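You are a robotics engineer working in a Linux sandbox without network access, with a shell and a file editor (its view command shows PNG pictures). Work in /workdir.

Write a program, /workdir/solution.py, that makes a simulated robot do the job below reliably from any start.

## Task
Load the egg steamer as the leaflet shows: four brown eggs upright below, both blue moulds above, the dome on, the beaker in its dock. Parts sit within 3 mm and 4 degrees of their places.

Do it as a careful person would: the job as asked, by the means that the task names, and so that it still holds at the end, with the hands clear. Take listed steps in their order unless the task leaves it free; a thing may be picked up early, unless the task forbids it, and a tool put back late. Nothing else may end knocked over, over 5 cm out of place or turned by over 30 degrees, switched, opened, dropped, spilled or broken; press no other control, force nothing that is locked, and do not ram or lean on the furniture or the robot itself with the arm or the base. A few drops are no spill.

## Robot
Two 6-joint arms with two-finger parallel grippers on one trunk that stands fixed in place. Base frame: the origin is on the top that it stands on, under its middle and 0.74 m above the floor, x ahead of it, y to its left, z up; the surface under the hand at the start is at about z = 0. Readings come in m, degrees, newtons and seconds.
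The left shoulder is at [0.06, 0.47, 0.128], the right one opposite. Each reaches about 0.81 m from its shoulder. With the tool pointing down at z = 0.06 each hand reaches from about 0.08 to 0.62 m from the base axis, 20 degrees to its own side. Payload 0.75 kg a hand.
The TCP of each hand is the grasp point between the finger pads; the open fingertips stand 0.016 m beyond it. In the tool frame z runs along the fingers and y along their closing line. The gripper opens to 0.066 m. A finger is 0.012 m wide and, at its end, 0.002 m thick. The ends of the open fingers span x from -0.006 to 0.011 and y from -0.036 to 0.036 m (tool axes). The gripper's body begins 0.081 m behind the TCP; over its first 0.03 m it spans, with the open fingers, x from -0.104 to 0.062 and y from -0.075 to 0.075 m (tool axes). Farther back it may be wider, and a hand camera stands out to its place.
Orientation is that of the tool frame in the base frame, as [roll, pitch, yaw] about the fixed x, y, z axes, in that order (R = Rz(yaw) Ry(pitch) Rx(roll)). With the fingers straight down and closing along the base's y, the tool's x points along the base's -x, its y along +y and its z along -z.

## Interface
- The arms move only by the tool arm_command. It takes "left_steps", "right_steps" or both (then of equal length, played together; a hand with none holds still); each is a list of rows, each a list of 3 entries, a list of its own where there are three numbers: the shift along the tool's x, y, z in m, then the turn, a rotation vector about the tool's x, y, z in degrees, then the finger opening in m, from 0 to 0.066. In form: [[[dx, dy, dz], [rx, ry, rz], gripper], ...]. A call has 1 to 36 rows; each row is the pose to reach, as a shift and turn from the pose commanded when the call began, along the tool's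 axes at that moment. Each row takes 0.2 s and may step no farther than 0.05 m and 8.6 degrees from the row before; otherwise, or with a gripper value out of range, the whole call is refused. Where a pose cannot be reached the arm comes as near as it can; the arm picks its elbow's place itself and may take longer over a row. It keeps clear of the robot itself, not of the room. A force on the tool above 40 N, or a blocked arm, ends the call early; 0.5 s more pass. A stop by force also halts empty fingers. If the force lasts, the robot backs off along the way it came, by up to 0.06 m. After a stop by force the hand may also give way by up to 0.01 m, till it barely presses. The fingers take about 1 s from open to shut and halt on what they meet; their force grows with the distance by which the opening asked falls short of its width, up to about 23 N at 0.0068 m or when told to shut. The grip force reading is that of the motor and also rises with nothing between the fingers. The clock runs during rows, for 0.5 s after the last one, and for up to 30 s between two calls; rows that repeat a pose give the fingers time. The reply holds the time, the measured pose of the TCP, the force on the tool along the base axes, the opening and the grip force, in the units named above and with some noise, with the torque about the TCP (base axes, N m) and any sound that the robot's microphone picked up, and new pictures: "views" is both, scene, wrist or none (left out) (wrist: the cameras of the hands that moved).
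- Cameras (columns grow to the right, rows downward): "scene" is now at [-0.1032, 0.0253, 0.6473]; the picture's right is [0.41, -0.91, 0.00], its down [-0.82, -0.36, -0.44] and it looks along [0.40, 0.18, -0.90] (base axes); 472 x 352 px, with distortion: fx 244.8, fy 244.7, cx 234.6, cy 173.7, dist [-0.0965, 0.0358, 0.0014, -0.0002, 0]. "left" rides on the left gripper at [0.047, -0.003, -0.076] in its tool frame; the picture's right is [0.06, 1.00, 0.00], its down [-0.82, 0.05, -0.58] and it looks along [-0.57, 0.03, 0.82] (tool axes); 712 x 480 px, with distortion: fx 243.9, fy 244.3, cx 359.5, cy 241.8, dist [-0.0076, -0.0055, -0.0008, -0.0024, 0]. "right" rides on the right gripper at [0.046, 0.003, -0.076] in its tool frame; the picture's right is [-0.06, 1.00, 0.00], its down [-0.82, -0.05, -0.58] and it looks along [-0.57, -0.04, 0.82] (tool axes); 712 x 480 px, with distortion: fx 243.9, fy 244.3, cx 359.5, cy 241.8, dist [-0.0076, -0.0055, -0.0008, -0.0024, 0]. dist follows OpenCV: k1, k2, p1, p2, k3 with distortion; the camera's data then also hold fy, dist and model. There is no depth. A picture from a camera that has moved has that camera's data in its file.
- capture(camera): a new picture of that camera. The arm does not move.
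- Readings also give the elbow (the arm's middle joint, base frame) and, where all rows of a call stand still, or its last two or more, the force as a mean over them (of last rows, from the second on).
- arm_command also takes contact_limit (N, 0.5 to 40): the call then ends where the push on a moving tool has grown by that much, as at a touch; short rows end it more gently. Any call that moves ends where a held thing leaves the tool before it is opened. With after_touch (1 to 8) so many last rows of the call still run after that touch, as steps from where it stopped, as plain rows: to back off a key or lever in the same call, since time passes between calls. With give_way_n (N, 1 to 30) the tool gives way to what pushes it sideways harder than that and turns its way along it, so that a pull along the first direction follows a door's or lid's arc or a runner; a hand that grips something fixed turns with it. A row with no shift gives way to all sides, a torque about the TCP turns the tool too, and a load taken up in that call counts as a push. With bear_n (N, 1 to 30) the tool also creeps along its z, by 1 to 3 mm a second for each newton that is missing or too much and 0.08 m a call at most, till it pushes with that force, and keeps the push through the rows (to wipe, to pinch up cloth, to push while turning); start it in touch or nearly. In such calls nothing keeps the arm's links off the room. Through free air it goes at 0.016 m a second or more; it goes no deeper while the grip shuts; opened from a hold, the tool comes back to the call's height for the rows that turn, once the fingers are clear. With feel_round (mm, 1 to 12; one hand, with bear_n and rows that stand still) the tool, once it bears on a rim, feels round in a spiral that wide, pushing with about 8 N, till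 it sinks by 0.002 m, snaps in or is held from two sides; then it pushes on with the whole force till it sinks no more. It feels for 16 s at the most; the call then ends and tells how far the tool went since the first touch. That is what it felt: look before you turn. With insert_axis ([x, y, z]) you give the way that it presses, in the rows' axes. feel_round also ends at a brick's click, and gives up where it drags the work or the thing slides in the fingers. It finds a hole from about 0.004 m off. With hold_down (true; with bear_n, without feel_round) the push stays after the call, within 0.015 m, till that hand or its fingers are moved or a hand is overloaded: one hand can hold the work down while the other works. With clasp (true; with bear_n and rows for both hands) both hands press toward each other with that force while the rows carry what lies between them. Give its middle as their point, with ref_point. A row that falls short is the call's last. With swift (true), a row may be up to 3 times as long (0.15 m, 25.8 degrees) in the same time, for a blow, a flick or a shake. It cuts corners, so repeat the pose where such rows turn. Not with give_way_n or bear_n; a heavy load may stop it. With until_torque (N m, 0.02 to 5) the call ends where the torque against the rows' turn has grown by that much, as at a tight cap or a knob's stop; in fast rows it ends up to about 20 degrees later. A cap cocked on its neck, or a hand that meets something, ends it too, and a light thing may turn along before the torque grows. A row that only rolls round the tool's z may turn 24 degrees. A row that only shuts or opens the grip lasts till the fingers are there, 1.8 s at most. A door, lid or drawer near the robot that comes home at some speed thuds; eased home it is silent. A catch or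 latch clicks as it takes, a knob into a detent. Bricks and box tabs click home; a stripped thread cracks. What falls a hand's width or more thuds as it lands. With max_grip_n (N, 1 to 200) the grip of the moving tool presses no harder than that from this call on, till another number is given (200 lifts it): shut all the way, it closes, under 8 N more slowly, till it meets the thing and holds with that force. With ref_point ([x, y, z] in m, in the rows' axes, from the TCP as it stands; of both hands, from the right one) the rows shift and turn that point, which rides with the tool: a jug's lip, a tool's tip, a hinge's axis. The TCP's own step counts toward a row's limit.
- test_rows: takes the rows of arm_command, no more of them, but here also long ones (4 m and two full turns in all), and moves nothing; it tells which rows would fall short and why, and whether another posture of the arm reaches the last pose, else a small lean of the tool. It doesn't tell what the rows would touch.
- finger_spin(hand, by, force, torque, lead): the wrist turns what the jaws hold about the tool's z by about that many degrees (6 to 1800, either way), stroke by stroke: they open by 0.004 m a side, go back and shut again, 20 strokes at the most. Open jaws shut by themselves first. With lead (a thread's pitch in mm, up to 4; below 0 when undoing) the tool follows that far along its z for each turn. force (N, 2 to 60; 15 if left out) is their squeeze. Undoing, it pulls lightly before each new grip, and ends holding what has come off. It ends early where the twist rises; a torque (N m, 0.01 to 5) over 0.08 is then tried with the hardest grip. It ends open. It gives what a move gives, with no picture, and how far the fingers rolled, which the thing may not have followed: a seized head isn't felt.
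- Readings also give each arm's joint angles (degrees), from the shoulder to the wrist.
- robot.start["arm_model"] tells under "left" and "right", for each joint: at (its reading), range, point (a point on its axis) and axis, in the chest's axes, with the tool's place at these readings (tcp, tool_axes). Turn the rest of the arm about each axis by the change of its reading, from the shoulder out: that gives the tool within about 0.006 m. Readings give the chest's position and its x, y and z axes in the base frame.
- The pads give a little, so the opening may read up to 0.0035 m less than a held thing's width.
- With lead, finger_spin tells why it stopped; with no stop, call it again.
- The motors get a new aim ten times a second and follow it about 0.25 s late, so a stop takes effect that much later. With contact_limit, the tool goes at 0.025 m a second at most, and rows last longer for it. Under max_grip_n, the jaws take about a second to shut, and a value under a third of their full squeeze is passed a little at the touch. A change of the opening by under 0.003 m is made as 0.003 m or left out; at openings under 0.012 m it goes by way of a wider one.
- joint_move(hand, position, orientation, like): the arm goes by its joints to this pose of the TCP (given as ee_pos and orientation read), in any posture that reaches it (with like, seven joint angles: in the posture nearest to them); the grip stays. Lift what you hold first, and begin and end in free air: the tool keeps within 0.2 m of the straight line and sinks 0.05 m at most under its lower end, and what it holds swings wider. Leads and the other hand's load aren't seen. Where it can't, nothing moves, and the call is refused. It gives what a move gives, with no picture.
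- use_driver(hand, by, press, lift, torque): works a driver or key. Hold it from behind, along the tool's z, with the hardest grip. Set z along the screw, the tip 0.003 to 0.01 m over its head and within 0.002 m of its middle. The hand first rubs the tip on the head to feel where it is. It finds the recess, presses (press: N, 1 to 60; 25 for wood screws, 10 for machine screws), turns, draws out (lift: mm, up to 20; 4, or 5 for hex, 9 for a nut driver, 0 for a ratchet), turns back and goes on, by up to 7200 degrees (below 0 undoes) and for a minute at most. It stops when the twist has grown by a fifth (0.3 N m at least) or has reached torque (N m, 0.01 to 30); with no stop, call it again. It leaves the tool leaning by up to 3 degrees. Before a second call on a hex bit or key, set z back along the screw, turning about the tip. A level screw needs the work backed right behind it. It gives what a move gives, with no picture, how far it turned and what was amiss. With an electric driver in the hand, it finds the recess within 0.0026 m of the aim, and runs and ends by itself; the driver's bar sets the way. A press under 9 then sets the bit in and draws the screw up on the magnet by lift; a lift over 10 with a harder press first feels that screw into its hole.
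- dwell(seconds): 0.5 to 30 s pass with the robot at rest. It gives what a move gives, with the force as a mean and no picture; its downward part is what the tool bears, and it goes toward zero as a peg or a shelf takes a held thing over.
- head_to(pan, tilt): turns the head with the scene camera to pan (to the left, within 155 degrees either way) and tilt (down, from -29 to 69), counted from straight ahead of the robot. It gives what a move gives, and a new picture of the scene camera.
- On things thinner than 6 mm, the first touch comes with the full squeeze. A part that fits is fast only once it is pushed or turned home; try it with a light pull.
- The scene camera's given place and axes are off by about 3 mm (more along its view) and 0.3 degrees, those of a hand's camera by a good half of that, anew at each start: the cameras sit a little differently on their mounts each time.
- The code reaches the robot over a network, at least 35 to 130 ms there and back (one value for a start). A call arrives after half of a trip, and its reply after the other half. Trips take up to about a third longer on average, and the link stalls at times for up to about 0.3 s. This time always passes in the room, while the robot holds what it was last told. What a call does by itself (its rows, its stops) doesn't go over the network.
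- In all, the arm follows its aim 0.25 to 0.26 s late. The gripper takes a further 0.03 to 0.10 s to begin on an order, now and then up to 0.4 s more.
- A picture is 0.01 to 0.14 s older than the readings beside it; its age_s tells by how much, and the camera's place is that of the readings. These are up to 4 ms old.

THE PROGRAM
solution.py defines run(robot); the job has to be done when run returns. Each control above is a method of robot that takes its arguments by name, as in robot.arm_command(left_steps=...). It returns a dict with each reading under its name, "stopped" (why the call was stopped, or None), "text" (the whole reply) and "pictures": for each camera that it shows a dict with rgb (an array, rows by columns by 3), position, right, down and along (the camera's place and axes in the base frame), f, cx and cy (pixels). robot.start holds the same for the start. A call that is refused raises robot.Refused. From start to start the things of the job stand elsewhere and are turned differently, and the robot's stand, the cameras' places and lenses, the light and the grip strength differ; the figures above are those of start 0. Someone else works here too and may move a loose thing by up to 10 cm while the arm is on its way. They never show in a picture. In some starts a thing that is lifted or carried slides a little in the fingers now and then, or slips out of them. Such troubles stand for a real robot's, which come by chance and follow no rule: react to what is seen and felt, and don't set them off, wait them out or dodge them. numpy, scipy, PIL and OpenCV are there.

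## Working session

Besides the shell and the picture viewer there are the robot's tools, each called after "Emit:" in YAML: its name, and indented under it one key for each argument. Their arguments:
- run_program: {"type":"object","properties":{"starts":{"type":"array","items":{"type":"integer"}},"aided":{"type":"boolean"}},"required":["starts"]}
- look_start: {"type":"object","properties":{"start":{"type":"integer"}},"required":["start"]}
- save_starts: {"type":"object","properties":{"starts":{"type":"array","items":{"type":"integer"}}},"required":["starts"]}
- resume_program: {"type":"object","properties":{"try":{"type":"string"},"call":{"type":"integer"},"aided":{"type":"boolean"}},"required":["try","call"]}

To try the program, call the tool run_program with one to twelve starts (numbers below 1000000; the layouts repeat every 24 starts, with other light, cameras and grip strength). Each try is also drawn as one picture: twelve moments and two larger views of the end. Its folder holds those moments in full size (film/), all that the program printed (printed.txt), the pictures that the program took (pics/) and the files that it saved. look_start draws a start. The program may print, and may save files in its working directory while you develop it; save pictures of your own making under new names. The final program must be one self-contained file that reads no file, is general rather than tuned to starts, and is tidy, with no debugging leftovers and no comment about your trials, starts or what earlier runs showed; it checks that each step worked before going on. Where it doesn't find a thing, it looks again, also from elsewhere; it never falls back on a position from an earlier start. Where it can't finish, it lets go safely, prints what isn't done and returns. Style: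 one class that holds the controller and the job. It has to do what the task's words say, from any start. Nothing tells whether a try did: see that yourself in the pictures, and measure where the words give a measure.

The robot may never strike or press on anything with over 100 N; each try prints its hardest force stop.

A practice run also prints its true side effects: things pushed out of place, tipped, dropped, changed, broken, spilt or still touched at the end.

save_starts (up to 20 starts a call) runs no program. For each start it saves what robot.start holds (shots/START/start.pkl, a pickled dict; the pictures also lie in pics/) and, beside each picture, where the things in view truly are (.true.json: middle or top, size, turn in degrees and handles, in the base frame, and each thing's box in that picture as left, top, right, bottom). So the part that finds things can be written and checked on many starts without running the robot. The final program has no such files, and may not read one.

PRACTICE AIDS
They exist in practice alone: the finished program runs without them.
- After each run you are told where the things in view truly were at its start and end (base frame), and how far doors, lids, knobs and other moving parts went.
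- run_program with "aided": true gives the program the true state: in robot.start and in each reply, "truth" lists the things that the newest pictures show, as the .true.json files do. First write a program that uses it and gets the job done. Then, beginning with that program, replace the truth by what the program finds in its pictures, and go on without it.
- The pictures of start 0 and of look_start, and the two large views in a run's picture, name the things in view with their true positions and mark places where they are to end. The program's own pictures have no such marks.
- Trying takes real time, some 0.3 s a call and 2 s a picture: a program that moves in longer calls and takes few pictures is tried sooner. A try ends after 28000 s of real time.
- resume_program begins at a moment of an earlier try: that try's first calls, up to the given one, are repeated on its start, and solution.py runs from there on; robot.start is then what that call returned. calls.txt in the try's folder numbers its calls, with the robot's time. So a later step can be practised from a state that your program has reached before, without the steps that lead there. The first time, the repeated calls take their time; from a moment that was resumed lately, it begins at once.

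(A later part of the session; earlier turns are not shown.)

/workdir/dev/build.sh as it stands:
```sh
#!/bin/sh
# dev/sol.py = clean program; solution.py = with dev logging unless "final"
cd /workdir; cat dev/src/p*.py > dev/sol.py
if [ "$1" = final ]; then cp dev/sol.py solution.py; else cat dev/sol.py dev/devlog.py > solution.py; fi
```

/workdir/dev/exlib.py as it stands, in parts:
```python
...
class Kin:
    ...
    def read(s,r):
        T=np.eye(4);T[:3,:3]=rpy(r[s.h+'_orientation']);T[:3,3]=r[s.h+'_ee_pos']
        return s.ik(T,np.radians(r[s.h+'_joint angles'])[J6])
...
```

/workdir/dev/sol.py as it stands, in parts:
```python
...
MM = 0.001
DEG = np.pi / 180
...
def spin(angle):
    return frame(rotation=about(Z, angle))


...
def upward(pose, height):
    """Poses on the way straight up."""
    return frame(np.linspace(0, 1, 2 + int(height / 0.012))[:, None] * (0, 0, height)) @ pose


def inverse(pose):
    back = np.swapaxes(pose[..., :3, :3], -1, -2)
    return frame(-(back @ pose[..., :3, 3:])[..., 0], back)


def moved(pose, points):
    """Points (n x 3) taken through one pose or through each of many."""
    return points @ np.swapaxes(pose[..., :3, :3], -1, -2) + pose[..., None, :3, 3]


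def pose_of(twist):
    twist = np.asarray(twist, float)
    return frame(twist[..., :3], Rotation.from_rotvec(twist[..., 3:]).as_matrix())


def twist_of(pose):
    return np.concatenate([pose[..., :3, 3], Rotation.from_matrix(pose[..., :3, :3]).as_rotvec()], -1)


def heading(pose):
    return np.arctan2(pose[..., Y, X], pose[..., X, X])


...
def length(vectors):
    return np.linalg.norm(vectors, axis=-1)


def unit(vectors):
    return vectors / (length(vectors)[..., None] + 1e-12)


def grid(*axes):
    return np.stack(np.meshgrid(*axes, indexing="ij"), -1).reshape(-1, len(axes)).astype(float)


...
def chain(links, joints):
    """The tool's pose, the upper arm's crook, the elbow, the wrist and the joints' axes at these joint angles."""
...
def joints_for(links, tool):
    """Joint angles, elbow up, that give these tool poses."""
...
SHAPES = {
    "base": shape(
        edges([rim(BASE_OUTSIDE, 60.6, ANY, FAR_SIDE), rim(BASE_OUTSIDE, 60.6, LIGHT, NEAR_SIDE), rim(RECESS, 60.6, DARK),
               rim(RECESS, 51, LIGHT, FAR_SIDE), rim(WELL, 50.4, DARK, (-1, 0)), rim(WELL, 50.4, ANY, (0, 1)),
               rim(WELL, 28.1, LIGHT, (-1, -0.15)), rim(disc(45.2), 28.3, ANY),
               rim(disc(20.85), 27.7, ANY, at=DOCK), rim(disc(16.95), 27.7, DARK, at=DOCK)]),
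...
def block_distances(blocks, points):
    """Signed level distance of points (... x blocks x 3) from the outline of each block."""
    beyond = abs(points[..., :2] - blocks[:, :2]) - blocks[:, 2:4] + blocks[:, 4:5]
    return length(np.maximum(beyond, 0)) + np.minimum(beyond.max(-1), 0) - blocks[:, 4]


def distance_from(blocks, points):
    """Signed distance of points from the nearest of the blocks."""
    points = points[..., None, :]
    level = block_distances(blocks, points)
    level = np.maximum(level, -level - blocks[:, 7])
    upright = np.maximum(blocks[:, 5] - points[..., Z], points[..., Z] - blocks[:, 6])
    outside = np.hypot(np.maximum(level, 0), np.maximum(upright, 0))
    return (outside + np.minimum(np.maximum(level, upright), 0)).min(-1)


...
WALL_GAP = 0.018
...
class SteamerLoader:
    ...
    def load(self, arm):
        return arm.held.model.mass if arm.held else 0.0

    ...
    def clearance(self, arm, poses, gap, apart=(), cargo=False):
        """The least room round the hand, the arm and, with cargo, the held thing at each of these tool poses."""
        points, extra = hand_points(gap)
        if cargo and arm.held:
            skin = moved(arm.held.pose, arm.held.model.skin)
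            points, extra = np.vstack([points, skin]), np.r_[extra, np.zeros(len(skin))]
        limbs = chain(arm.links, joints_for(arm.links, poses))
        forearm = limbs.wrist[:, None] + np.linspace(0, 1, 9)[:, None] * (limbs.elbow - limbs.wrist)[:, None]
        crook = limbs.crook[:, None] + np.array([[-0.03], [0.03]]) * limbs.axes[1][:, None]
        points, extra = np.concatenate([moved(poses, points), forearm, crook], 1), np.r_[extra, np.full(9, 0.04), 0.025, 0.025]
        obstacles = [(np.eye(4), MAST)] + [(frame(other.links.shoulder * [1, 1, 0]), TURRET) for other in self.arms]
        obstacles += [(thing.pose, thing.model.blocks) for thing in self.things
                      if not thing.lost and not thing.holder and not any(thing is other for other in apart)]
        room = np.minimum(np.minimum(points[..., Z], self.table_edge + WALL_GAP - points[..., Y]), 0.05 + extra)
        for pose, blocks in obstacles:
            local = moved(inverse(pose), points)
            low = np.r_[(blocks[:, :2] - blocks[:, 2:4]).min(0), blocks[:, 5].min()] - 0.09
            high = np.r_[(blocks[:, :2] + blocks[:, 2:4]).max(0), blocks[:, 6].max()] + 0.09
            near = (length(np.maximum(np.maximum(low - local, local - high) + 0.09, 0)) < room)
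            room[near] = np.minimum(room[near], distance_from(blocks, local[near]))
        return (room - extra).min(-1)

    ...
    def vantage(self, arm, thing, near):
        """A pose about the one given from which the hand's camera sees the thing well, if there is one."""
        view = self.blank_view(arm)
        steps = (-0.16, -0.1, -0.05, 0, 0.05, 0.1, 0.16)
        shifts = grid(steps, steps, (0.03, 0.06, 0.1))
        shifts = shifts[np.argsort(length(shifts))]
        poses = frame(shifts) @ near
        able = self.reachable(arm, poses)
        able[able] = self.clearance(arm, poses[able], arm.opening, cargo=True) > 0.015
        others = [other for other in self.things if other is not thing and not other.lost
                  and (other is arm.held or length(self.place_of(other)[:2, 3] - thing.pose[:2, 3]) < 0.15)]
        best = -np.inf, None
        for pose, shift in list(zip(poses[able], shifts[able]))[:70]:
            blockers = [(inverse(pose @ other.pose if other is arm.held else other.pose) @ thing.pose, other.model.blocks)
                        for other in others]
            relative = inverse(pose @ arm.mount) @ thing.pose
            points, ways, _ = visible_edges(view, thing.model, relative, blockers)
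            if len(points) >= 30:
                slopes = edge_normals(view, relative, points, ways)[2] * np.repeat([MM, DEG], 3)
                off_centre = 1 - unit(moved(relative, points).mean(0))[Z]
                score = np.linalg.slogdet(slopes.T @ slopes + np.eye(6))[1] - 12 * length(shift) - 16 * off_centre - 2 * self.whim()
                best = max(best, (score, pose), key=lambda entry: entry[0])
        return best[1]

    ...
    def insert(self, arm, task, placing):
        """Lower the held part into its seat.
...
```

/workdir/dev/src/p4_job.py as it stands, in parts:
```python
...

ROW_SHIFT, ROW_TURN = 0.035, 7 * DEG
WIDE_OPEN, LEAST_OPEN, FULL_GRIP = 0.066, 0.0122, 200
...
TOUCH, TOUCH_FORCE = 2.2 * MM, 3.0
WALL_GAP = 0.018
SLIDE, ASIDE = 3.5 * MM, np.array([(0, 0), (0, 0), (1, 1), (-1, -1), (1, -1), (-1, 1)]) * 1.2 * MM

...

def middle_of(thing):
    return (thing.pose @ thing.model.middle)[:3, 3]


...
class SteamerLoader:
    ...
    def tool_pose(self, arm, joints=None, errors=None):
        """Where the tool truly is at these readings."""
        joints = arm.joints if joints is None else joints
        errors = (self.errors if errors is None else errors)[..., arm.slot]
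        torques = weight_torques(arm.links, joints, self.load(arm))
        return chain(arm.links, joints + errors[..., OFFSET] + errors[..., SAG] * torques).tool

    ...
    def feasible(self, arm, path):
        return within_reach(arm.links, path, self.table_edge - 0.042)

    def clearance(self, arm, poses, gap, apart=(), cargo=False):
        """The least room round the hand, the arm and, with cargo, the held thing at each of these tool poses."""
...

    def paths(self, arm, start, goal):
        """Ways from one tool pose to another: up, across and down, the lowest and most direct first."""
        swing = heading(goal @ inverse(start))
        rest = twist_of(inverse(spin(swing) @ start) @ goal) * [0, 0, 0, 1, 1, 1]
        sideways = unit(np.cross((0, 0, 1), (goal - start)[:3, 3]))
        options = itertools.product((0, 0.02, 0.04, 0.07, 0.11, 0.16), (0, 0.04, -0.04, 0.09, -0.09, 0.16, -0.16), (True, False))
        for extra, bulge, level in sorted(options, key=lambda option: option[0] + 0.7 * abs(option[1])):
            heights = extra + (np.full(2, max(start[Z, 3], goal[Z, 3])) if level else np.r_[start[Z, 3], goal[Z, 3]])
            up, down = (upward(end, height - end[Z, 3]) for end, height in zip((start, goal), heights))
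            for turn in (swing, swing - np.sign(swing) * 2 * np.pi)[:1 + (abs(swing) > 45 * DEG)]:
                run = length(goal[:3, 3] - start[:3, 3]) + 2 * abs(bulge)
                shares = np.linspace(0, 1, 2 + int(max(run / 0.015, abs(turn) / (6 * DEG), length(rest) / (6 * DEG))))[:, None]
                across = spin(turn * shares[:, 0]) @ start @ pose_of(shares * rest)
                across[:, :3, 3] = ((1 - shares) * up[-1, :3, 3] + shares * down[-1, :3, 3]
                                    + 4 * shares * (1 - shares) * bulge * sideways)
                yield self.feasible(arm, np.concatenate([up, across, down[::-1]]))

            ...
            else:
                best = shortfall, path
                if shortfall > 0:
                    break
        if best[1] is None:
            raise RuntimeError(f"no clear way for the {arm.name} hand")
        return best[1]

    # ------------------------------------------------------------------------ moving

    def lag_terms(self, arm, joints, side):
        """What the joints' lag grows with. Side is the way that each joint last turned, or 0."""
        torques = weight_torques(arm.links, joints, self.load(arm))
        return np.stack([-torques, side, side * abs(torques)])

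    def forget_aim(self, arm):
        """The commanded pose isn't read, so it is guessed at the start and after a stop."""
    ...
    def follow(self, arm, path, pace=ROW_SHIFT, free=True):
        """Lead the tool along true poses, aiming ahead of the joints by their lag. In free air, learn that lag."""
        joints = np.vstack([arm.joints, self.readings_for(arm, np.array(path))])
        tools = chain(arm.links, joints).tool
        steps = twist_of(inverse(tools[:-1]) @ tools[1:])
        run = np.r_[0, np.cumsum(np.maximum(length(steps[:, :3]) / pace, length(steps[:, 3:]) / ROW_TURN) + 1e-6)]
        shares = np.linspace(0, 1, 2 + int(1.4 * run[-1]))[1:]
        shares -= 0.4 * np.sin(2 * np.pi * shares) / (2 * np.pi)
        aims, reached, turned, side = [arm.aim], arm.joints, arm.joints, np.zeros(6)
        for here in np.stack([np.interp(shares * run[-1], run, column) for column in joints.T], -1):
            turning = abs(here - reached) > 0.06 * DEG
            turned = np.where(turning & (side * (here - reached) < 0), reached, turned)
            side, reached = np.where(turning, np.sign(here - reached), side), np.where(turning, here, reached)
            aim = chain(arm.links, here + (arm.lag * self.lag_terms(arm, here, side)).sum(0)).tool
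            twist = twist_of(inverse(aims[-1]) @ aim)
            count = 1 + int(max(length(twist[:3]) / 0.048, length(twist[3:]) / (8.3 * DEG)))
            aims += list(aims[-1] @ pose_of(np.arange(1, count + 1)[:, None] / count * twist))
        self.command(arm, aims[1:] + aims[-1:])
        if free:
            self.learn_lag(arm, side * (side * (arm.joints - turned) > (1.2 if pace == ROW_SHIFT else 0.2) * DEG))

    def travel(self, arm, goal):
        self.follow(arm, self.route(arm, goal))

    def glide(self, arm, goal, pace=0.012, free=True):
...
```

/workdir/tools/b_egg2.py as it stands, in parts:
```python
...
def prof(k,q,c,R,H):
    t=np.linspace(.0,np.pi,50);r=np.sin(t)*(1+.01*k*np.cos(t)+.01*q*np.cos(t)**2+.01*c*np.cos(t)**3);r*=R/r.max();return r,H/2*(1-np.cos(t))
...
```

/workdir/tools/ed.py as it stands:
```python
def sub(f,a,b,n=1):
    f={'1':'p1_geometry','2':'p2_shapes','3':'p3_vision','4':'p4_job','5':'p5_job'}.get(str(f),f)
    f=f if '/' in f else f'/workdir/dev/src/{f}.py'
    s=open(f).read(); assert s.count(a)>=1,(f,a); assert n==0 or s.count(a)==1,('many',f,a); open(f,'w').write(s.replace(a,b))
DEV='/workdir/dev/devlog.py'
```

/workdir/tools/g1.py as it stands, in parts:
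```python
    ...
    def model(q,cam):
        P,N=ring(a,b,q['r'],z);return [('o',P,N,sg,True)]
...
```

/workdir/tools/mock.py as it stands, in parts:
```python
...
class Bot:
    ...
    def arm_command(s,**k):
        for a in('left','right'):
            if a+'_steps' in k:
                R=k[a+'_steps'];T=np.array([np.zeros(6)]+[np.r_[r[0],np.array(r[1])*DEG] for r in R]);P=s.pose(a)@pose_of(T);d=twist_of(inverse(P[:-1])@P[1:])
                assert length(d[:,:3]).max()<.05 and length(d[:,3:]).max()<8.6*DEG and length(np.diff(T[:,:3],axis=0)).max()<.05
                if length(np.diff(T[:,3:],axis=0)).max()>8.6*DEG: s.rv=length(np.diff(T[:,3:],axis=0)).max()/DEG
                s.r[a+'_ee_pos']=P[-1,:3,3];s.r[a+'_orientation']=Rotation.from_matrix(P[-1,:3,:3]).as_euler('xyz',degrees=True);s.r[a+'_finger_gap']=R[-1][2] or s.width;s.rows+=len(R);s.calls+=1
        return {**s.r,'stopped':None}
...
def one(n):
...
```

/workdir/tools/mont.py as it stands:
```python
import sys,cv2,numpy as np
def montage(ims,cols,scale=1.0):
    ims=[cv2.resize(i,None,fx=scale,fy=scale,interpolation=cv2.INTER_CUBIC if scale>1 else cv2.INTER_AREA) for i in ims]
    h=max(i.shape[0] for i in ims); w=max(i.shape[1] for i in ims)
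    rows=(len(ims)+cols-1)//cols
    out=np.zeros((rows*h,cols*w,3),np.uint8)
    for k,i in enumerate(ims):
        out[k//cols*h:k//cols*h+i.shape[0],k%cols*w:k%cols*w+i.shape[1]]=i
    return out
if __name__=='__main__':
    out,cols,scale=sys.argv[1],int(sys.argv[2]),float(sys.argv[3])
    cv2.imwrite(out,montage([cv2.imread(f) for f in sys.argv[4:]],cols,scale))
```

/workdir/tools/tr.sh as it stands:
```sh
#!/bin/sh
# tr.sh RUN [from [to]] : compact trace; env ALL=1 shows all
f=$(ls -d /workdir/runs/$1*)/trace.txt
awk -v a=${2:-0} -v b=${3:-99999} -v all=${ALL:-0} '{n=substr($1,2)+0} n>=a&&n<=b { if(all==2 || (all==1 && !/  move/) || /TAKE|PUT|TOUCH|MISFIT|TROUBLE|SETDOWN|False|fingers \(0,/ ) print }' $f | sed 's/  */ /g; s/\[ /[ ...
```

View /workdir/runs/027_start33/film.png

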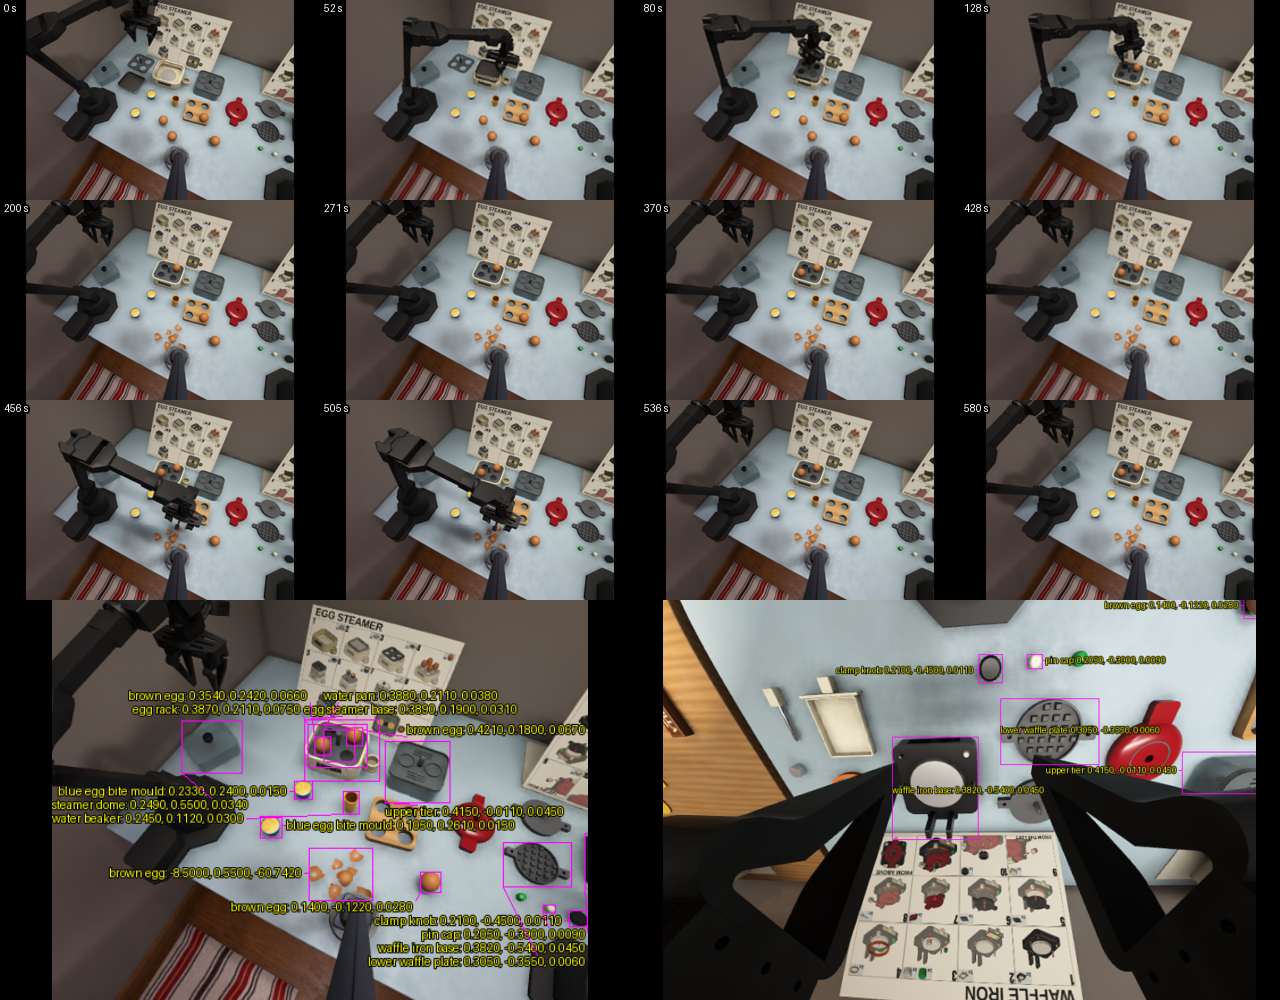

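```bash
cd /workdir; tools/tr.sh 027_start31 | grep -B1 "fingers (0, 13" | cut -c1-120; cat > solution.py <<'E'
import numpy as np
from scipy.spatial.transform import Rotation
H = 0.075
def run(robot):
    s = robot.start
    R = Rotation.from_euler('xyz', s['left_orientation'], degrees=True).as_matrix()
    z0 = s['left_ee_pos'][2]
    up = R.T @ [0, 0, 1.0]
    r = robot.arm_command(left_steps=[[(up * H * k / 6).tolist(), [0, 0, 0], 0] for k in (1, 2, 3, 4, 5, 6, 6, 6)], views='none', max_grip_n=13)
    print('lift', r['left_ee_pos'][2] - z0, r['stopped'])
    r = robot.arm_command(left_steps=[[[0, 0, 0], [0, 0, 0], 0.066]] * 6, views='none')
    print([l for l in r['text'].split('\n') if 'heard' in l])
    r = robot.dwell(seconds=2)
    print([l for l in r['text'].split('\n') if 'heard' in l])
E
```

```text
[65 t115] TAKE left egg [59.8 110.9 0.] joints [-90.1 10.7 114.5 -0. 54.8 -15.] lean 0
[67 t119] fingers (0, 13) gap 0.0422 10.7
--
[88 t151] TAKE left egg [256.1 -5.1 3.] joints [-67.6 36.9 70.5 -0. 72.5 -5.8] lean 0
[90 t156] fingers (0, 13) gap 0.0418 11.9
--
[111 t187] TAKE left egg [316.8 69.7 3.] joints [-57.3 29.5 83.6 0. 66.9 -15.] lean 0
[113 t192] fingers (0, 13) gap 0.0422 11.9
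--
[134 t221] TAKE left egg [249.3 63.6 3.] joints [-65. 24.8 91.7 -0. 63.6 -4.] lean 0
[136 t226] fingers (0, 13) gap 0.0422 11.2
```

Emit:
resume_program:
  try: "027_start31"
  call: 67
  aided: true

```text
start 31: the program ran to its end; ended at 126 s after 3 calls; force stops 0; side effects: none; picture: runs/028_start31/film.png
truly, at the start (base frame, m): egg steamer base middle [0.335, 0.249, 0.031], turned -93.0 degrees; water pan middle [0.265, 0.435, 0.01], turned -90.0 degrees; egg rack middle [0.415, 0.448, 0.025], turned -89.0 degrees; brown egg middle [0.246, 0.062, 0.031], turned -85.0 degrees; brown egg middle [0.314, 0.069, 0.031], turned -85.0 degrees; brown egg middle [0.252, -0.006, 0.031], turned -85.0 degrees; brown egg middle [0.057, 0.111, 0.028], turned 175.0 degrees; upper tier middle [0.43, 0.03, 0.045], turned -90.0 degrees; blue egg bite mould middle [0.204, 0.319, 0.015], turned 125.0 degrees; blue egg bite mould middle [0.189, 0.167, 0.015], turned -2.0 degrees; steamer dome middle [0.31, 0.609, 0.034], turned -9.0 degrees; water beaker middle [0.129, 0.238, 0.03], turned -91.0 degrees; waffle iron base middle [0.382, -0.49, 0.045], turned -90.0 degrees; leaflet middle [0.619, -0.46, 0.133], turned -90.0 degrees; upper waffle plate middle [0.44, -0.305, 0.023], turned -90.0 degrees; lower waffle plate middle [0.305, -0.305, 0.006], turned -90.0 degrees
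truly, at the end (base frame, m): egg steamer base middle [0.335, 0.249, 0.031], turned -93.0 degrees; water pan middle [0.337, 0.27, 0.038], turned -93.0 degrees; egg rack middle [0.337, 0.271, 0.075], turned -93.0 degrees; brown egg middle [0.246, 0.062, 0.031], turned -85.0 degrees; brown egg middle [0.314, 0.069, 0.031], turned -85.0 degrees; brown egg middle [0.252, -0.006, 0.031], turned -85.0 degrees; brown egg middle [0.056, 0.115, 0.028], turned 176.0 degrees; upper tier middle [0.43, 0.03, 0.045], turned -90.0 degrees; blue egg bite mould middle [0.204, 0.319, 0.015], turned 125.0 degrees; blue egg bite mould middle [0.189, 0.167, 0.015], turned -2.0 degrees; steamer dome middle [0.31, 0.609, 0.034], turned -9.0 degrees; water beaker middle [0.129, 0.238, 0.03], turned -91.0 degrees; wooden egg holder middle [0.283, 0.032, 0.01], turned -85.0 degrees; clamp knob middle [0.21, -0.4, 0.011], turned -90.0 degrees; waffle iron base middle [0.382, -0.49, 0.045], turned -90.0 degrees; pin cap middle [0.205, -0.34, 0.009], turned -90.0 degrees
lift 0.0633 None
[]
[]
```

```bash
cd /workdir; sed -i 's/^H = .*/H = 0.089/' solution.py
```

```text
(no output)
```

Emit:
resume_program:
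  try: "027_start31"
  call: 67

```text
start 31: the program ran to its end; ended at 126 s after 3 calls; force stops 0; side effects: es egg d broken; picture: runs/029_start31/film.png
truly, at the start (base frame, m): egg steamer base middle [0.335, 0.249, 0.031], turned -93.0 degrees; water pan middle [0.265, 0.435, 0.01], turned -90.0 degrees; egg rack middle [0.415, 0.448, 0.025], turned -89.0 degrees; brown egg middle [0.246, 0.062, 0.031], turned -85.0 degrees; brown egg middle [0.314, 0.069, 0.031], turned -85.0 degrees; brown egg middle [0.252, -0.006, 0.031], turned -85.0 degrees; brown egg middle [0.057, 0.111, 0.028], turned 175.0 degrees; upper tier middle [0.43, 0.03, 0.045], turned -90.0 degrees; blue egg bite mould middle [0.204, 0.319, 0.015], turned 125.0 degrees; blue egg bite mould middle [0.189, 0.167, 0.015], turned -2.0 degrees; steamer dome middle [0.31, 0.609, 0.034], turned -9.0 degrees; water beaker middle [0.129, 0.238, 0.03], turned -91.0 degrees; waffle iron base middle [0.382, -0.49, 0.045], turned -90.0 degrees; leaflet middle [0.619, -0.46, 0.133], turned -90.0 degrees; upper waffle plate middle [0.44, -0.305, 0.023], turned -90.0 degrees; lower waffle plate middle [0.305, -0.305, 0.006], turned -90.0 degrees
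truly, at the end (base frame, m): egg steamer base middle [0.335, 0.249, 0.031], turned -93.0 degrees; water pan middle [0.337, 0.27, 0.038], turned -93.0 degrees; egg rack middle [0.337, 0.271, 0.075], turned -93.0 degrees; brown egg middle [0.246, 0.062, 0.031], turned -85.0 degrees; brown egg middle [0.314, 0.069, 0.031], turned -85.0 degrees; brown egg middle [0.252, -0.006, 0.031], turned -85.0 degrees; brown egg middle [-8.5, 2.6, -60.742], turned 176.0 degrees; upper tier middle [0.43, 0.03, 0.045], turned -90.0 degrees; blue egg bite mould middle [0.189, 0.167, 0.015], turned -2.0 degrees; steamer dome middle [0.31, 0.609, 0.034], turned -9.0 degrees; water beaker middle [0.129, 0.238, 0.03], turned -91.0 degrees; wooden egg holder middle [0.283, 0.032, 0.01], turned -85.0 degrees; clamp knob middle [0.21, -0.4, 0.011], turned -90.0 degrees; waffle iron base middle [0.382, -0.49, 0.045], turned -90.0 degrees; pin cap middle [0.205, -0.34, 0.009], turned -90.0 degrees; drip tray middle [0.267, -0.64, 0.01], turned -90.0 degrees
lift 0.0771 None
['heard: crash']
[]
```

```bash
cd /workdir; cp -r dev/src dev/src_027; cd tools; python3 - <<'E'
from ed import *
sub(1,'''def inverse(pose):
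''','''def arc(start, goal, turn, bulges):
    """Poses from one to another that turn by so much about the upright and bulge sideways, early and late."""
    rest = twist_of(inverse(spin(turn) @ start) @ goal) * [0, 0, 0, 1, 1, 1]
    line = (goal - start)[:3, 3]
    count = max((length(line) + np.abs(bulges).sum()) / 0.015, abs(turn) / (6 * DEG), length(rest) / (6 * DEG))
    shares = np.linspace(0, 1, 2 + int(count))[:, None]
    aside = 4 * shares * (1 - shares) * ((1 - shares) * bulges[0] + shares * bulges[1])
    poses = spin(turn * shares[:, 0]) @ start @ pose_of(shares * rest)
    poses[:, :3, 3] = start[:3, 3] + shares * line + aside * unit(np.cross((0, 0, 1), line))
    return poses


def inverse(pose):
''')
s=open('/workdir/dev/src/p4_job.py').read()
a=s.index('    def paths(self, arm, start, goal):');b=s.index('    # ------------------------------------------------------------------------ moving')
s=s[:a]+'''    def fall_risk(self, arm, poses):
        """What it would cost if a delicate part slipped from the fingers at each of these tool poses."""
        if not (arm.held and arm.held.model.toppled):
            return np.zeros(len(poses))
        spots = (poses @ arm.held.pose @ arm.held.model.middle)[:, :3, 3]
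        floor = np.zeros(len(spots))
        for thing in self.things:
            if not thing.lost and not thing.holder:
                under = block_distances(thing.model.blocks, moved(inverse(thing.pose), spots)[:, None]) < 0
                floor = np.maximum(floor, (under * (thing.pose[Z, 3] + thing.model.blocks[:, 6])).max(-1))
        return np.clip((spots[:, Z] - arm.held.model.height / 2 - floor - SAFE_FALL) / 0.02, 0, 1)

    def paths(self, arm, start, goal):
        """Ways from one tool pose to another: up, across and down, the lowest and most direct first."""
        swing = heading(goal @ inverse(start))
        options = itertools.product((0, 0.02, 0.04, 0.07, 0.11, 0.16), (0, 0.04, -0.04, 0.09, -0.09, 0.16, -0.16), (True, False))
        for extra, bulge, level in sorted(options, key=lambda option: option[0] + 0.7 * abs(option[1])):
            heights = extra + (np.full(2, max(start[Z, 3], goal[Z, 3])) if level else np.r_[start[Z, 3], goal[Z, 3]])
            up, down = (upward(end, height - end[Z, 3]) for end, height in zip((start, goal), heights))
            for turn in (swing, swing - np.sign(swing) * 2 * np.pi)[:1 + (abs(swing) > 45 * DEG)]:
                yield self.feasible(arm, np.concatenate([up, arc(up[-1], down[-1], turn, (bulge, bulge)), down[::-1]]))

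    def low_paths(self, arm, start, goal, spare):
        """Ways for a delicate part that rise only where they have no room to spare, the least risky first."""
        turn = heading(goal @ inverse(start))
        roll = np.diff(joints_for(arm.links, arc(start, goal, turn, (0, 0)))[:, 5])
        turn -= np.sign(turn) * 2 * np.pi * (abs(roll).max() > np.pi)
        run, ways = length((goal - start)[:2, 3]), []
        shares = (0, 0.2, -0.2, 0.4, -0.4, 0.7, -0.7) if run > 0.08 else (0,)
        for bulges in grid(shares, shares) * min(run, 0.3):
            across = self.feasible(arm, arc(start, goal, turn, bulges))
            across[:, Z, 3] = np.maximum(min(start[Z, 3], goal[Z, 3]) + 0.01 * (run > 0.08), 0)
            across[[0, -1], Z, 3] = start[Z, 3], goal[Z, 3]
            tight = np.ones(len(across), bool)
            while tight.any() and across[:, Z, 3].max() < max(start[Z, 3], goal[Z, 3]) + 0.06:
                tight[tight] = spare(across[tight])[1] < MM
                across[tight, Z, 3] += 0.008
            if not tight.any():
                apart = length(across[:, None, :2, 3] - across[:, :2, 3])
                across[:, Z, 3] = (across[:, Z, 3] - 1.5 * apart).max(1)
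                up, down = (upward(end, top - end[Z, 3]) for end, top in ((start, across[0, Z, 3]), (goal, across[-1, Z, 3])))
                path = self.feasible(arm, np.concatenate([up, across, down[::-1]]))
                ways.append((length(np.diff(path[:, :3, 3], axis=0)) @ (1 + 8 * self.fall_risk(arm, path[1:])), path))
        return [path for _, path in sorted(ways, key=lambda way: way[0])]

    def route(self, arm, goal):
        """A path to the goal with room all the way, or else the best one that is nowhere tighter than at its ends."""
        start = self.tool_pose(arm)
        gap = max(arm.gap, arm.opening)
        ends = self.clearance(arm, np.stack([start, goal]), gap, cargo=True)

        def spare(poses):
            """The room at these poses, and how much more that is than is wanted there."""
            room = self.clearance(arm, poses, gap, cargo=True)
            from_ends = length(poses[:, None, :3, 3] - [start[:3, 3], goal[:3, 3]])
            return room, room - np.minimum((ends - 2 * MM + 0.25 * np.maximum(from_ends - 0.02, 0)).min(1), 0.02)

        best = -0.02, None
        low = self.low_paths(arm, start, goal, spare) if arm.held and arm.held.model.toppled else []
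        for path in itertools.chain(low, self.paths(arm, start, goal)):
            joints = joints_for(arm.links, path)
            margins = np.minimum(joints - arm.links.limits[:, 0], arm.links.limits[:, 1] - joints)
            if margins.min() < 2 * DEG or abs(np.diff(joints, axis=0)).max() > 35 * DEG:
                continue
            for stride in (6, 1):
                room, surplus = np.min(spare(path[::stride]), 1)
                if surplus <= best[0] or room < min(ends.min() - 3 * MM, 5 * MM):
                    break
            else:
                best = surplus, path
                if surplus > 0:
                    break
        if best[1] is None:
            raise RuntimeError(f"no clear way for the {arm.name} hand")
        return best[1]

'''+s[b:]
open('/workdir/dev/src/p4_job.py','w').write(s)
sub(4,'WALL_GAP = 0.018\n','WALL_GAP, SAFE_FALL = 0.018, 0.048\n')
sub(4,'ROW_SHIFT, ROW_TURN = 0.035, 7 * DEG','ROW_SHIFT, GENTLE_SHIFT, ROW_TURN = 0.035, 0.022, 7 * DEG')
sub(4,'(1.2 if pace == ROW_SHIFT else 0.2)','(1.2 if pace >= GENTLE_SHIFT else 0.2)')
sub(4,'''        self.follow(arm, self.route(arm, goal))
''','''        self.follow(arm, self.route(arm, goal), GENTLE_SHIFT if is_delicate(arm.held) else ROW_SHIFT)
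''')
sub(4,'if not (arm.held and arm.held.model.toppled):','if not is_delicate(arm.held):')
sub(4,'if arm.held and arm.held.model.toppled else []','if is_delicate(arm.held) else []')
sub(4,'''def middle_of(thing):
''','''def is_delicate(thing):
    """Whether there is a thing, and one that may topple or break in a fall."""
    return bool(thing and thing.model.toppled)


def middle_of(thing):
''')
sub(5,'''        shifts = grid(steps, steps, (0.03, 0.06, 0.1))
''','''        shifts = grid(steps, steps, (0.005, 0.03, 0.06, 0.1)[not is_delicate(arm.held):])
''')
sub(5,'''        for pose, shift in list(zip(poses[able], shifts[able]))[:70]:
''','''        costs = 12 * length(shifts[able]) + 8 * self.fall_risk(arm, poses[able])
        for cost, pose in sorted(zip(costs, poses[able]), key=lambda entry: entry[0])[:70]:
''')
sub(5,'- 12 * length(shift) - 16 * off_centre','- cost - 16 * off_centre')
sub(5,'''        shifts = shifts[np.argsort(length(shifts))]
''','')
E
cd ..; dev/build.sh; cat > /tmp/lowp.py <<'E'
import sys; sys.path.insert(0,'/workdir/tools')
import mock
from mock import *
class M(Mock):
    def route(s,arm,goal):
        t=time.process_time();p=super().route(arm,goal)
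        if is_delicate(arm.held):
            d=length(np.diff(p[:,:3,3],axis=0));r=s.fall_risk(arm,p[1:]);k=np.flatnonzero(r>.8)
            s.out[-1]+=f"<{d.sum()*1e3:.0f}/{d@(r>.8)*1e3:.0f}@{d[:k[0]].sum()*1e3 if len(k) else 0:.0f} {time.process_time()-t:.0f}s>"
            PATHS.append((arm.held.kind,(p@arm.held.pose)[:,:3,3],r,[(o.kind,o.pose) for o in s.things if not o.holder and not o.lost]))
        return p
mock.Mock=M;PATHS=[]
def two(n):
    PATHS.clear();r=one(n);pickle.dump(PATHS,open(f'/tmp/paths{n}.pkl','wb'));return r
if __name__=='__main__':
    from multiprocessing import Pool
    with Pool(2) as P:
        for r in P.imap(two,[int(a) for a in sys.argv[1:]]): print(r,flush=True)
E
cd tools; python3 /tmp/lowp.py 9 3 0 16
```

```text
9  pan(1.9) rack egg<383/44@213 5s><15/0@0 0s> egg12<352/49@276 3s><111/0@0 2s> egg<426/62@164 7s><15/0@0 0s> egg12<492/52@376 4s><15/0@0 0s> tier20 mould<428/90@167 9s><57/0@0 0s> mould12<205/124@70 6s><134/0@0 1s> dome beaker20d12<51/0@0 0s><113/0@0 2s>  top0.23 60s 
3  pan(1.8) rack egg<263/45@171 3s><122/0@0 2s> egg<400/0@0 4s><15/0@0 0s> egg12<491/72@241 6s><181/0@0 3s> egg36(2.0)<478/101@224 8s><45/0@0 0s> tier30 mould<349/116@113 10s><57/0@0 0s> mould<310/128@21 10s><87/0@0 0s> dome beaker20d12(2.3)<291/0@0 2s><107/0@0 2s>  top0.23 66s 
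0  pan(1.8) rack egg<308/44@238 3s><122/0@0 2s> egg12<440/42@317 5s><15/0@0 0s> egg12<491/13@335 6s><45/0@0 0s> egg<261/67@138 4s><15/0@0 0s> tier10 mould<322/128@65 8s><57/0@0 0s> mould<293/115@34 9s><92/0@0 0s> dome beaker30d0<147/0@0 1s><107/0@0 1s>  top0.23 59s 
16  pan(1.9) rack egg<274/11@205 4s><15/0@0 0s> egg12<278/56@194 3s><122/0@0 2s> egg12<542/52@284 8s><183/0@0 2s> egg24(1.5)<377/40@141 6s><15/0@0 0s> tier30 mould<359/103@125 8s><57/0@0 0s> mould12<293/110@31 10s><92/0@0 0s> dome beakerR20d0<148/0@0 0s><107/0@0 2s>  top0.24 64s 
```

```bash
cd /workdir/tools; cat > /tmp/prof.py <<'E'
import sys; sys.path.insert(0,'/workdir/tools')
import cProfile,pstats
from mock import *
cProfile.run('print(one(9))','/tmp/prof.out')
pstats.Stats('/tmp/prof.out').sort_stats('cumtime').print_stats(22)
E
python3 /tmp/prof.py | cut -c1-150 | tail -28
cat > /tmp/drawp.py <<'E'
import sys; sys.path.insert(0,'/workdir/tools')
from dv import *
ims=[]
for n in sys.argv[1:]:
    P=[p for p in pickle.load(open(f'/tmp/paths{n}.pkl','rb')) if length(p[1][-1]-p[1][0])>.12]
    for kind,p,r,O in P[:6]:
        im=np.full((210,200,3),255,np.uint8);px=lambda q:(np.c_[(0.42-q[:,1]),(0.5-q[:,0])]*330).astype(np.int32)+(0,10)
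        for k,T in O:
            if k!='leaflet': cv2.polylines(im,[cv2.convexHull(px(moved(T,SHAPES[k].skin)).astype(np.int32))],True,(0,0,0) if SHAPES[k].height>.04 else (170,170,170))
        q=px(p)
        for i in range(len(r)): cv2.line(im,tuple(map(int,q[i])),tuple(map(int,q[i+1])),(0,int(200*(1-r[i])),int(255*r[i])),2)
        s=np.r_[0,np.cumsum(length(np.diff(p[:,:2],axis=0)))];cv2.polylines(im,[np.c_[s*330+5,208-p[:,2]*330].astype(np.int32)],False,(255,0,0))
        ims.append(im)
cv2.imwrite('/workdir/v/p.png',np.vstack([np.hstack(ims[i:i+6]) for i in range(0,len(ims)-5,6)]))
E
python3 /tmp/drawp.py 9 3 0
```

```text
   Ordered by: cumulative time
   List reduced from 519 to 22 due to restriction <22>

   ncalls  tottime  percall  cumtime  percall filename:lineno(function)
        1    0.000    0.000   59.707   59.707 {built-in method builtins.exec}
        1    0.001    0.001   59.706   59.706 <string>:1(<module>)
        1    0.000    0.000   59.706   59.706 /workdir/tools/mock.py:66(one)
        1    0.000    0.000   56.569   56.569 /workdir/dev/sol.py:1843(run)
       14    0.000    0.000   56.569    4.041 /workdir/tools/mock.py:53(attempt)
       11    0.000    0.000   56.483    5.135 /workdir/dev/sol.py:1790(work_on)
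     4658   11.023    0.002   49.148    0.011 /workdir/dev/sol.py:1232(clearance)
       11    0.000    0.000   45.910    4.174 /workdir/dev/sol.py:1766(deliver)
       11    0.000    0.000   45.373    4.125 /workdir/tools/mock.py:34(put_in)
       11    0.000    0.000   45.373    4.125 /workdir/dev/sol.py:1726(put_in)
       40    0.000    0.000   42.482    1.062 /workdir/dev/sol.py:1588(inspect)
       11    0.000    0.000   42.247    3.841 /workdir/dev/sol.py:1684(insert)
       65    0.000    0.000   40.082    0.617 /workdir/dev/sol.py:1411(travel)
       65    0.001    0.000   39.777    0.612 /workdir/tools/mock.py:48(route)
       65    0.004    0.000   39.287    0.604 /workdir/dev/sol.py:1318(route)
     4236    0.075    0.000   38.437    0.009 /workdir/dev/sol.py:1324(spare)
       14    0.080    0.006   38.017    2.716 /workdir/dev/sol.py:1295(low_paths)
   909539   20.725    0.000   20.725    0.000 {method 'reduce' of 'numpy.ufunc' objects}
   271380    0.208    0.000   15.013    0.000 /workdir/dev/sol.py:102(length)
    74769    2.843    0.000   14.888    0.000 /workdir/dev/sol.py:419(distance_from)
    99191    4.523    0.000   13.939    0.000 /workdir/dev/sol.py:413(block_distances)
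```

View /workdir/v/p.png

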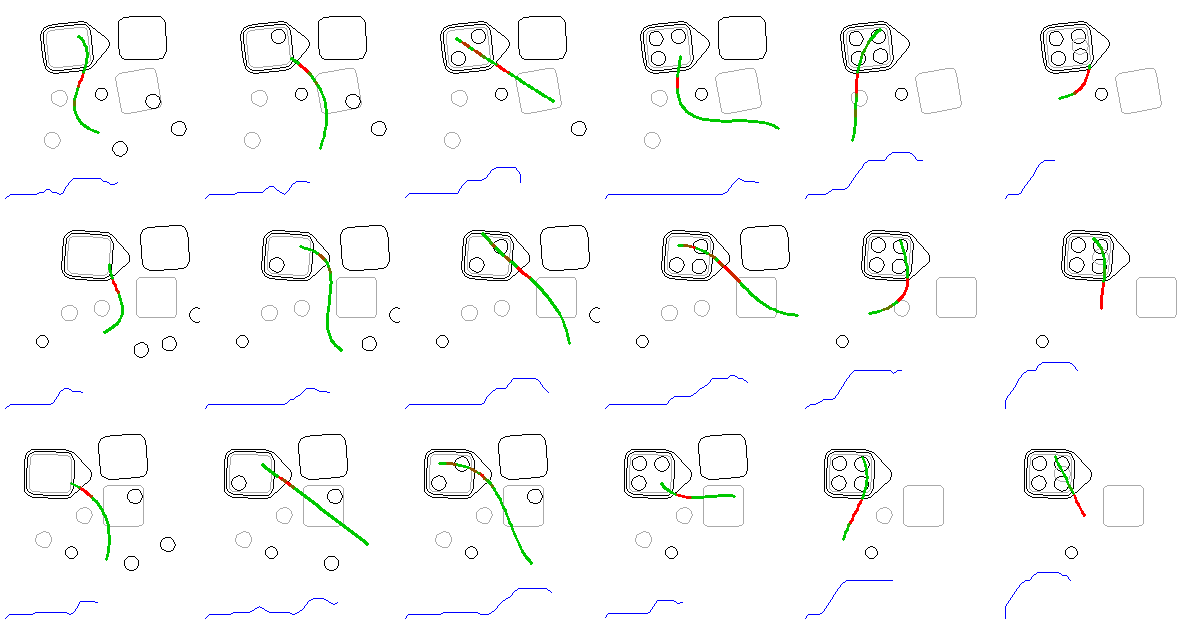

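```bash
cd /workdir/tools; python3 - <<'E'
from ed import *
sub(1,'    return np.linalg.norm(vectors, axis=-1)','    return np.sqrt(np.einsum("...i,...i->...", vectors, vectors))')
sub(2,'''    beyond = abs(points[..., :2] - blocks[:, :2]) - blocks[:, 2:4] + blocks[:, 4:5]
    return length(np.maximum(beyond, 0)) + np.minimum(beyond.max(-1), 0) - blocks[:, 4]
''','''    x, y = (abs(points[..., axis] - blocks[:, axis]) - (blocks[:, 2 + axis] - blocks[:, 4]) for axis in (X, Y))
    return np.sqrt(np.maximum(x, 0) ** 2 + np.maximum(y, 0) ** 2) + np.minimum(np.maximum(x, y), 0) - blocks[:, 4]
''')
sub(2,'np.hypot(np.maximum(level, 0), np.maximum(upright, 0))','np.sqrt(np.maximum(level, 0) ** 2 + np.maximum(upright, 0) ** 2)')
sub(4,'''            local = moved(inverse(pose), points)
            low = np.r_[(blocks[:, :2] - blocks[:, 2:4]).min(0), blocks[:, 5].min()] - 0.09
            high = np.r_[(blocks[:, :2] + blocks[:, 2:4]).max(0), blocks[:, 6].max()] + 0.09
            near = (length(np.maximum(np.maximum(low - local, local - high) + 0.09, 0)) < room)
            room[near] = np.minimum(room[near], distance_from(blocks, local[near]))
''','''            local = moved(inverse(pose), points)
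            low = np.c_[blocks[:, :2] - blocks[:, 2:4], blocks[:, 5]].min(0)
            high = np.c_[blocks[:, :2] + blocks[:, 2:4], blocks[:, 6]].max(0)
            near = length(local - np.clip(local, low, high)) < room
            room[near] = np.minimum(room[near], distance_from(blocks, local[near]))
''')
sub(4,'self.table_edge + WALL_GAP - points[..., Y]), 0.05 + extra)','self.table_edge + WALL_GAP - points[..., Y]), 0.03 + extra)')
sub(4,'shares = (0, 0.2, -0.2, 0.4, -0.4, 0.7, -0.7) if','shares = (0, 0.3, -0.3, 0.65, -0.65) if')
sub(4,'across[:, Z, 3] = np.maximum(min(start[Z, 3], goal[Z, 3]) + 0.01 * (run > 0.08), 0)','across[:, Z, 3] = min(start[Z, 3], goal[Z, 3]) + 0.01 * (run > 0.08)')
E
cd ..; dev/build.sh; cd tools; python3 /tmp/lowp.py 9 3 0 16;  python3 /tmp/prof.py | cut -c1-150 | tail -18
```

```text
9  pan(1.9) rack egg<453/67@256 1s><15/0@0 0s> egg12<381/65@273 1s><114/0@0 1s> egg<426/62@164 2s><15/0@0 0s> egg12<419/52@301 1s><15/0@0 0s> tier20 mould<444/108@155 2s><57/0@0 0s> mould12<217/116@90 2s><140/0@0 0s> dome beaker20d12<51/0@0 0s><111/0@0 1s>  top0.23 24s 
3  pan(1.8) rack egg<252/66@138 1s><132/0@0 1s> egg<384/20@260 1s><15/0@0 0s> egg12<490/62@225 2s><175/0@0 1s> egg36(2.0)<539/61@349 2s><45/0@0 0s> tier30 mould<396/92@137 3s><57/0@0 0s> mould<318/112@41 3s><87/0@0 0s> dome beaker20d12(2.3)<291/0@0 1s><111/0@0 0s>  top0.23 24s 
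0  pan(1.8) rack egg<361/54@279 1s><130/0@0 1s> egg12<440/42@317 1s><15/0@0 0s> egg12<480/110@251 2s><45/0@0 0s> egg<267/45@162 1s><15/0@0 0s> tier10 mould<353/121@90 2s><57/0@0 0s> mould<293/115@34 2s><92/0@0 0s> dome beaker30d0<147/0@0 0s><111/0@0 1s>  top0.23 23s 
16  pan(1.9) rack egg<303/19@146 1s><15/0@0 0s> egg12<274/56@190 1s><127/0@0 1s> egg12<543/65@285 2s><181/0@0 1s> egg24(1.5)<506/49@295 2s><15/0@0 0s> tier30 mould<359/102@115 2s><57/0@0 0s> mould12<332/116@31 3s><92/0@0 0s> dome beakerR20d0<148/0@0 0s><111/0@0 0s>  top0.24 24s 
     2682    1.532    0.001   18.350    0.007 /workdir/dev/sol.py:1232(clearance)
       11    0.000    0.000   16.865    1.533 /workdir/dev/sol.py:1766(deliver)
       11    0.000    0.000   16.549    1.504 /workdir/tools/mock.py:34(put_in)
       11    0.000    0.000   16.549    1.504 /workdir/dev/sol.py:1726(put_in)
       40    0.000    0.000   16.216    0.405 /workdir/dev/sol.py:1588(inspect)
       11    0.000    0.000   14.300    1.300 /workdir/dev/sol.py:1684(insert)
       65    0.001    0.000   13.390    0.206 /workdir/dev/sol.py:1411(travel)
       65    0.001    0.000   13.094    0.201 /workdir/tools/mock.py:48(route)
       65    0.004    0.000   12.753    0.196 /workdir/dev/sol.py:1318(route)
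     2260    0.042    0.000   12.239    0.005 /workdir/dev/sol.py:1324(spare)
       14    0.041    0.003   11.764    0.840 /workdir/dev/sol.py:1295(low_paths)
       40    0.002    0.000    4.924    0.123 /workdir/tools/mock.py:40(vantage)
       40    0.056    0.001    4.922    0.123 /workdir/dev/sol.py:1549(vantage)
      169    0.012    0.000    4.746    0.028 /workdir/dev/sol.py:1258(effort)
```

```bash
cd /workdir/tools; python3 - <<'E'
from ed import *
sub(4,'''        best = -0.02, None
        low = self.low_paths(arm, start, goal, spare) if is_delicate(arm.held) else []
''','''        best, all_known = (-0.02, None), not any(thing.lost and thing.kind != "leaflet" for thing in self.things)
        low = self.low_paths(arm, start, goal, spare) if is_delicate(arm.held) and all_known else []
''')
E
cd ..; dev/build.sh
```

```text
(no output)
```

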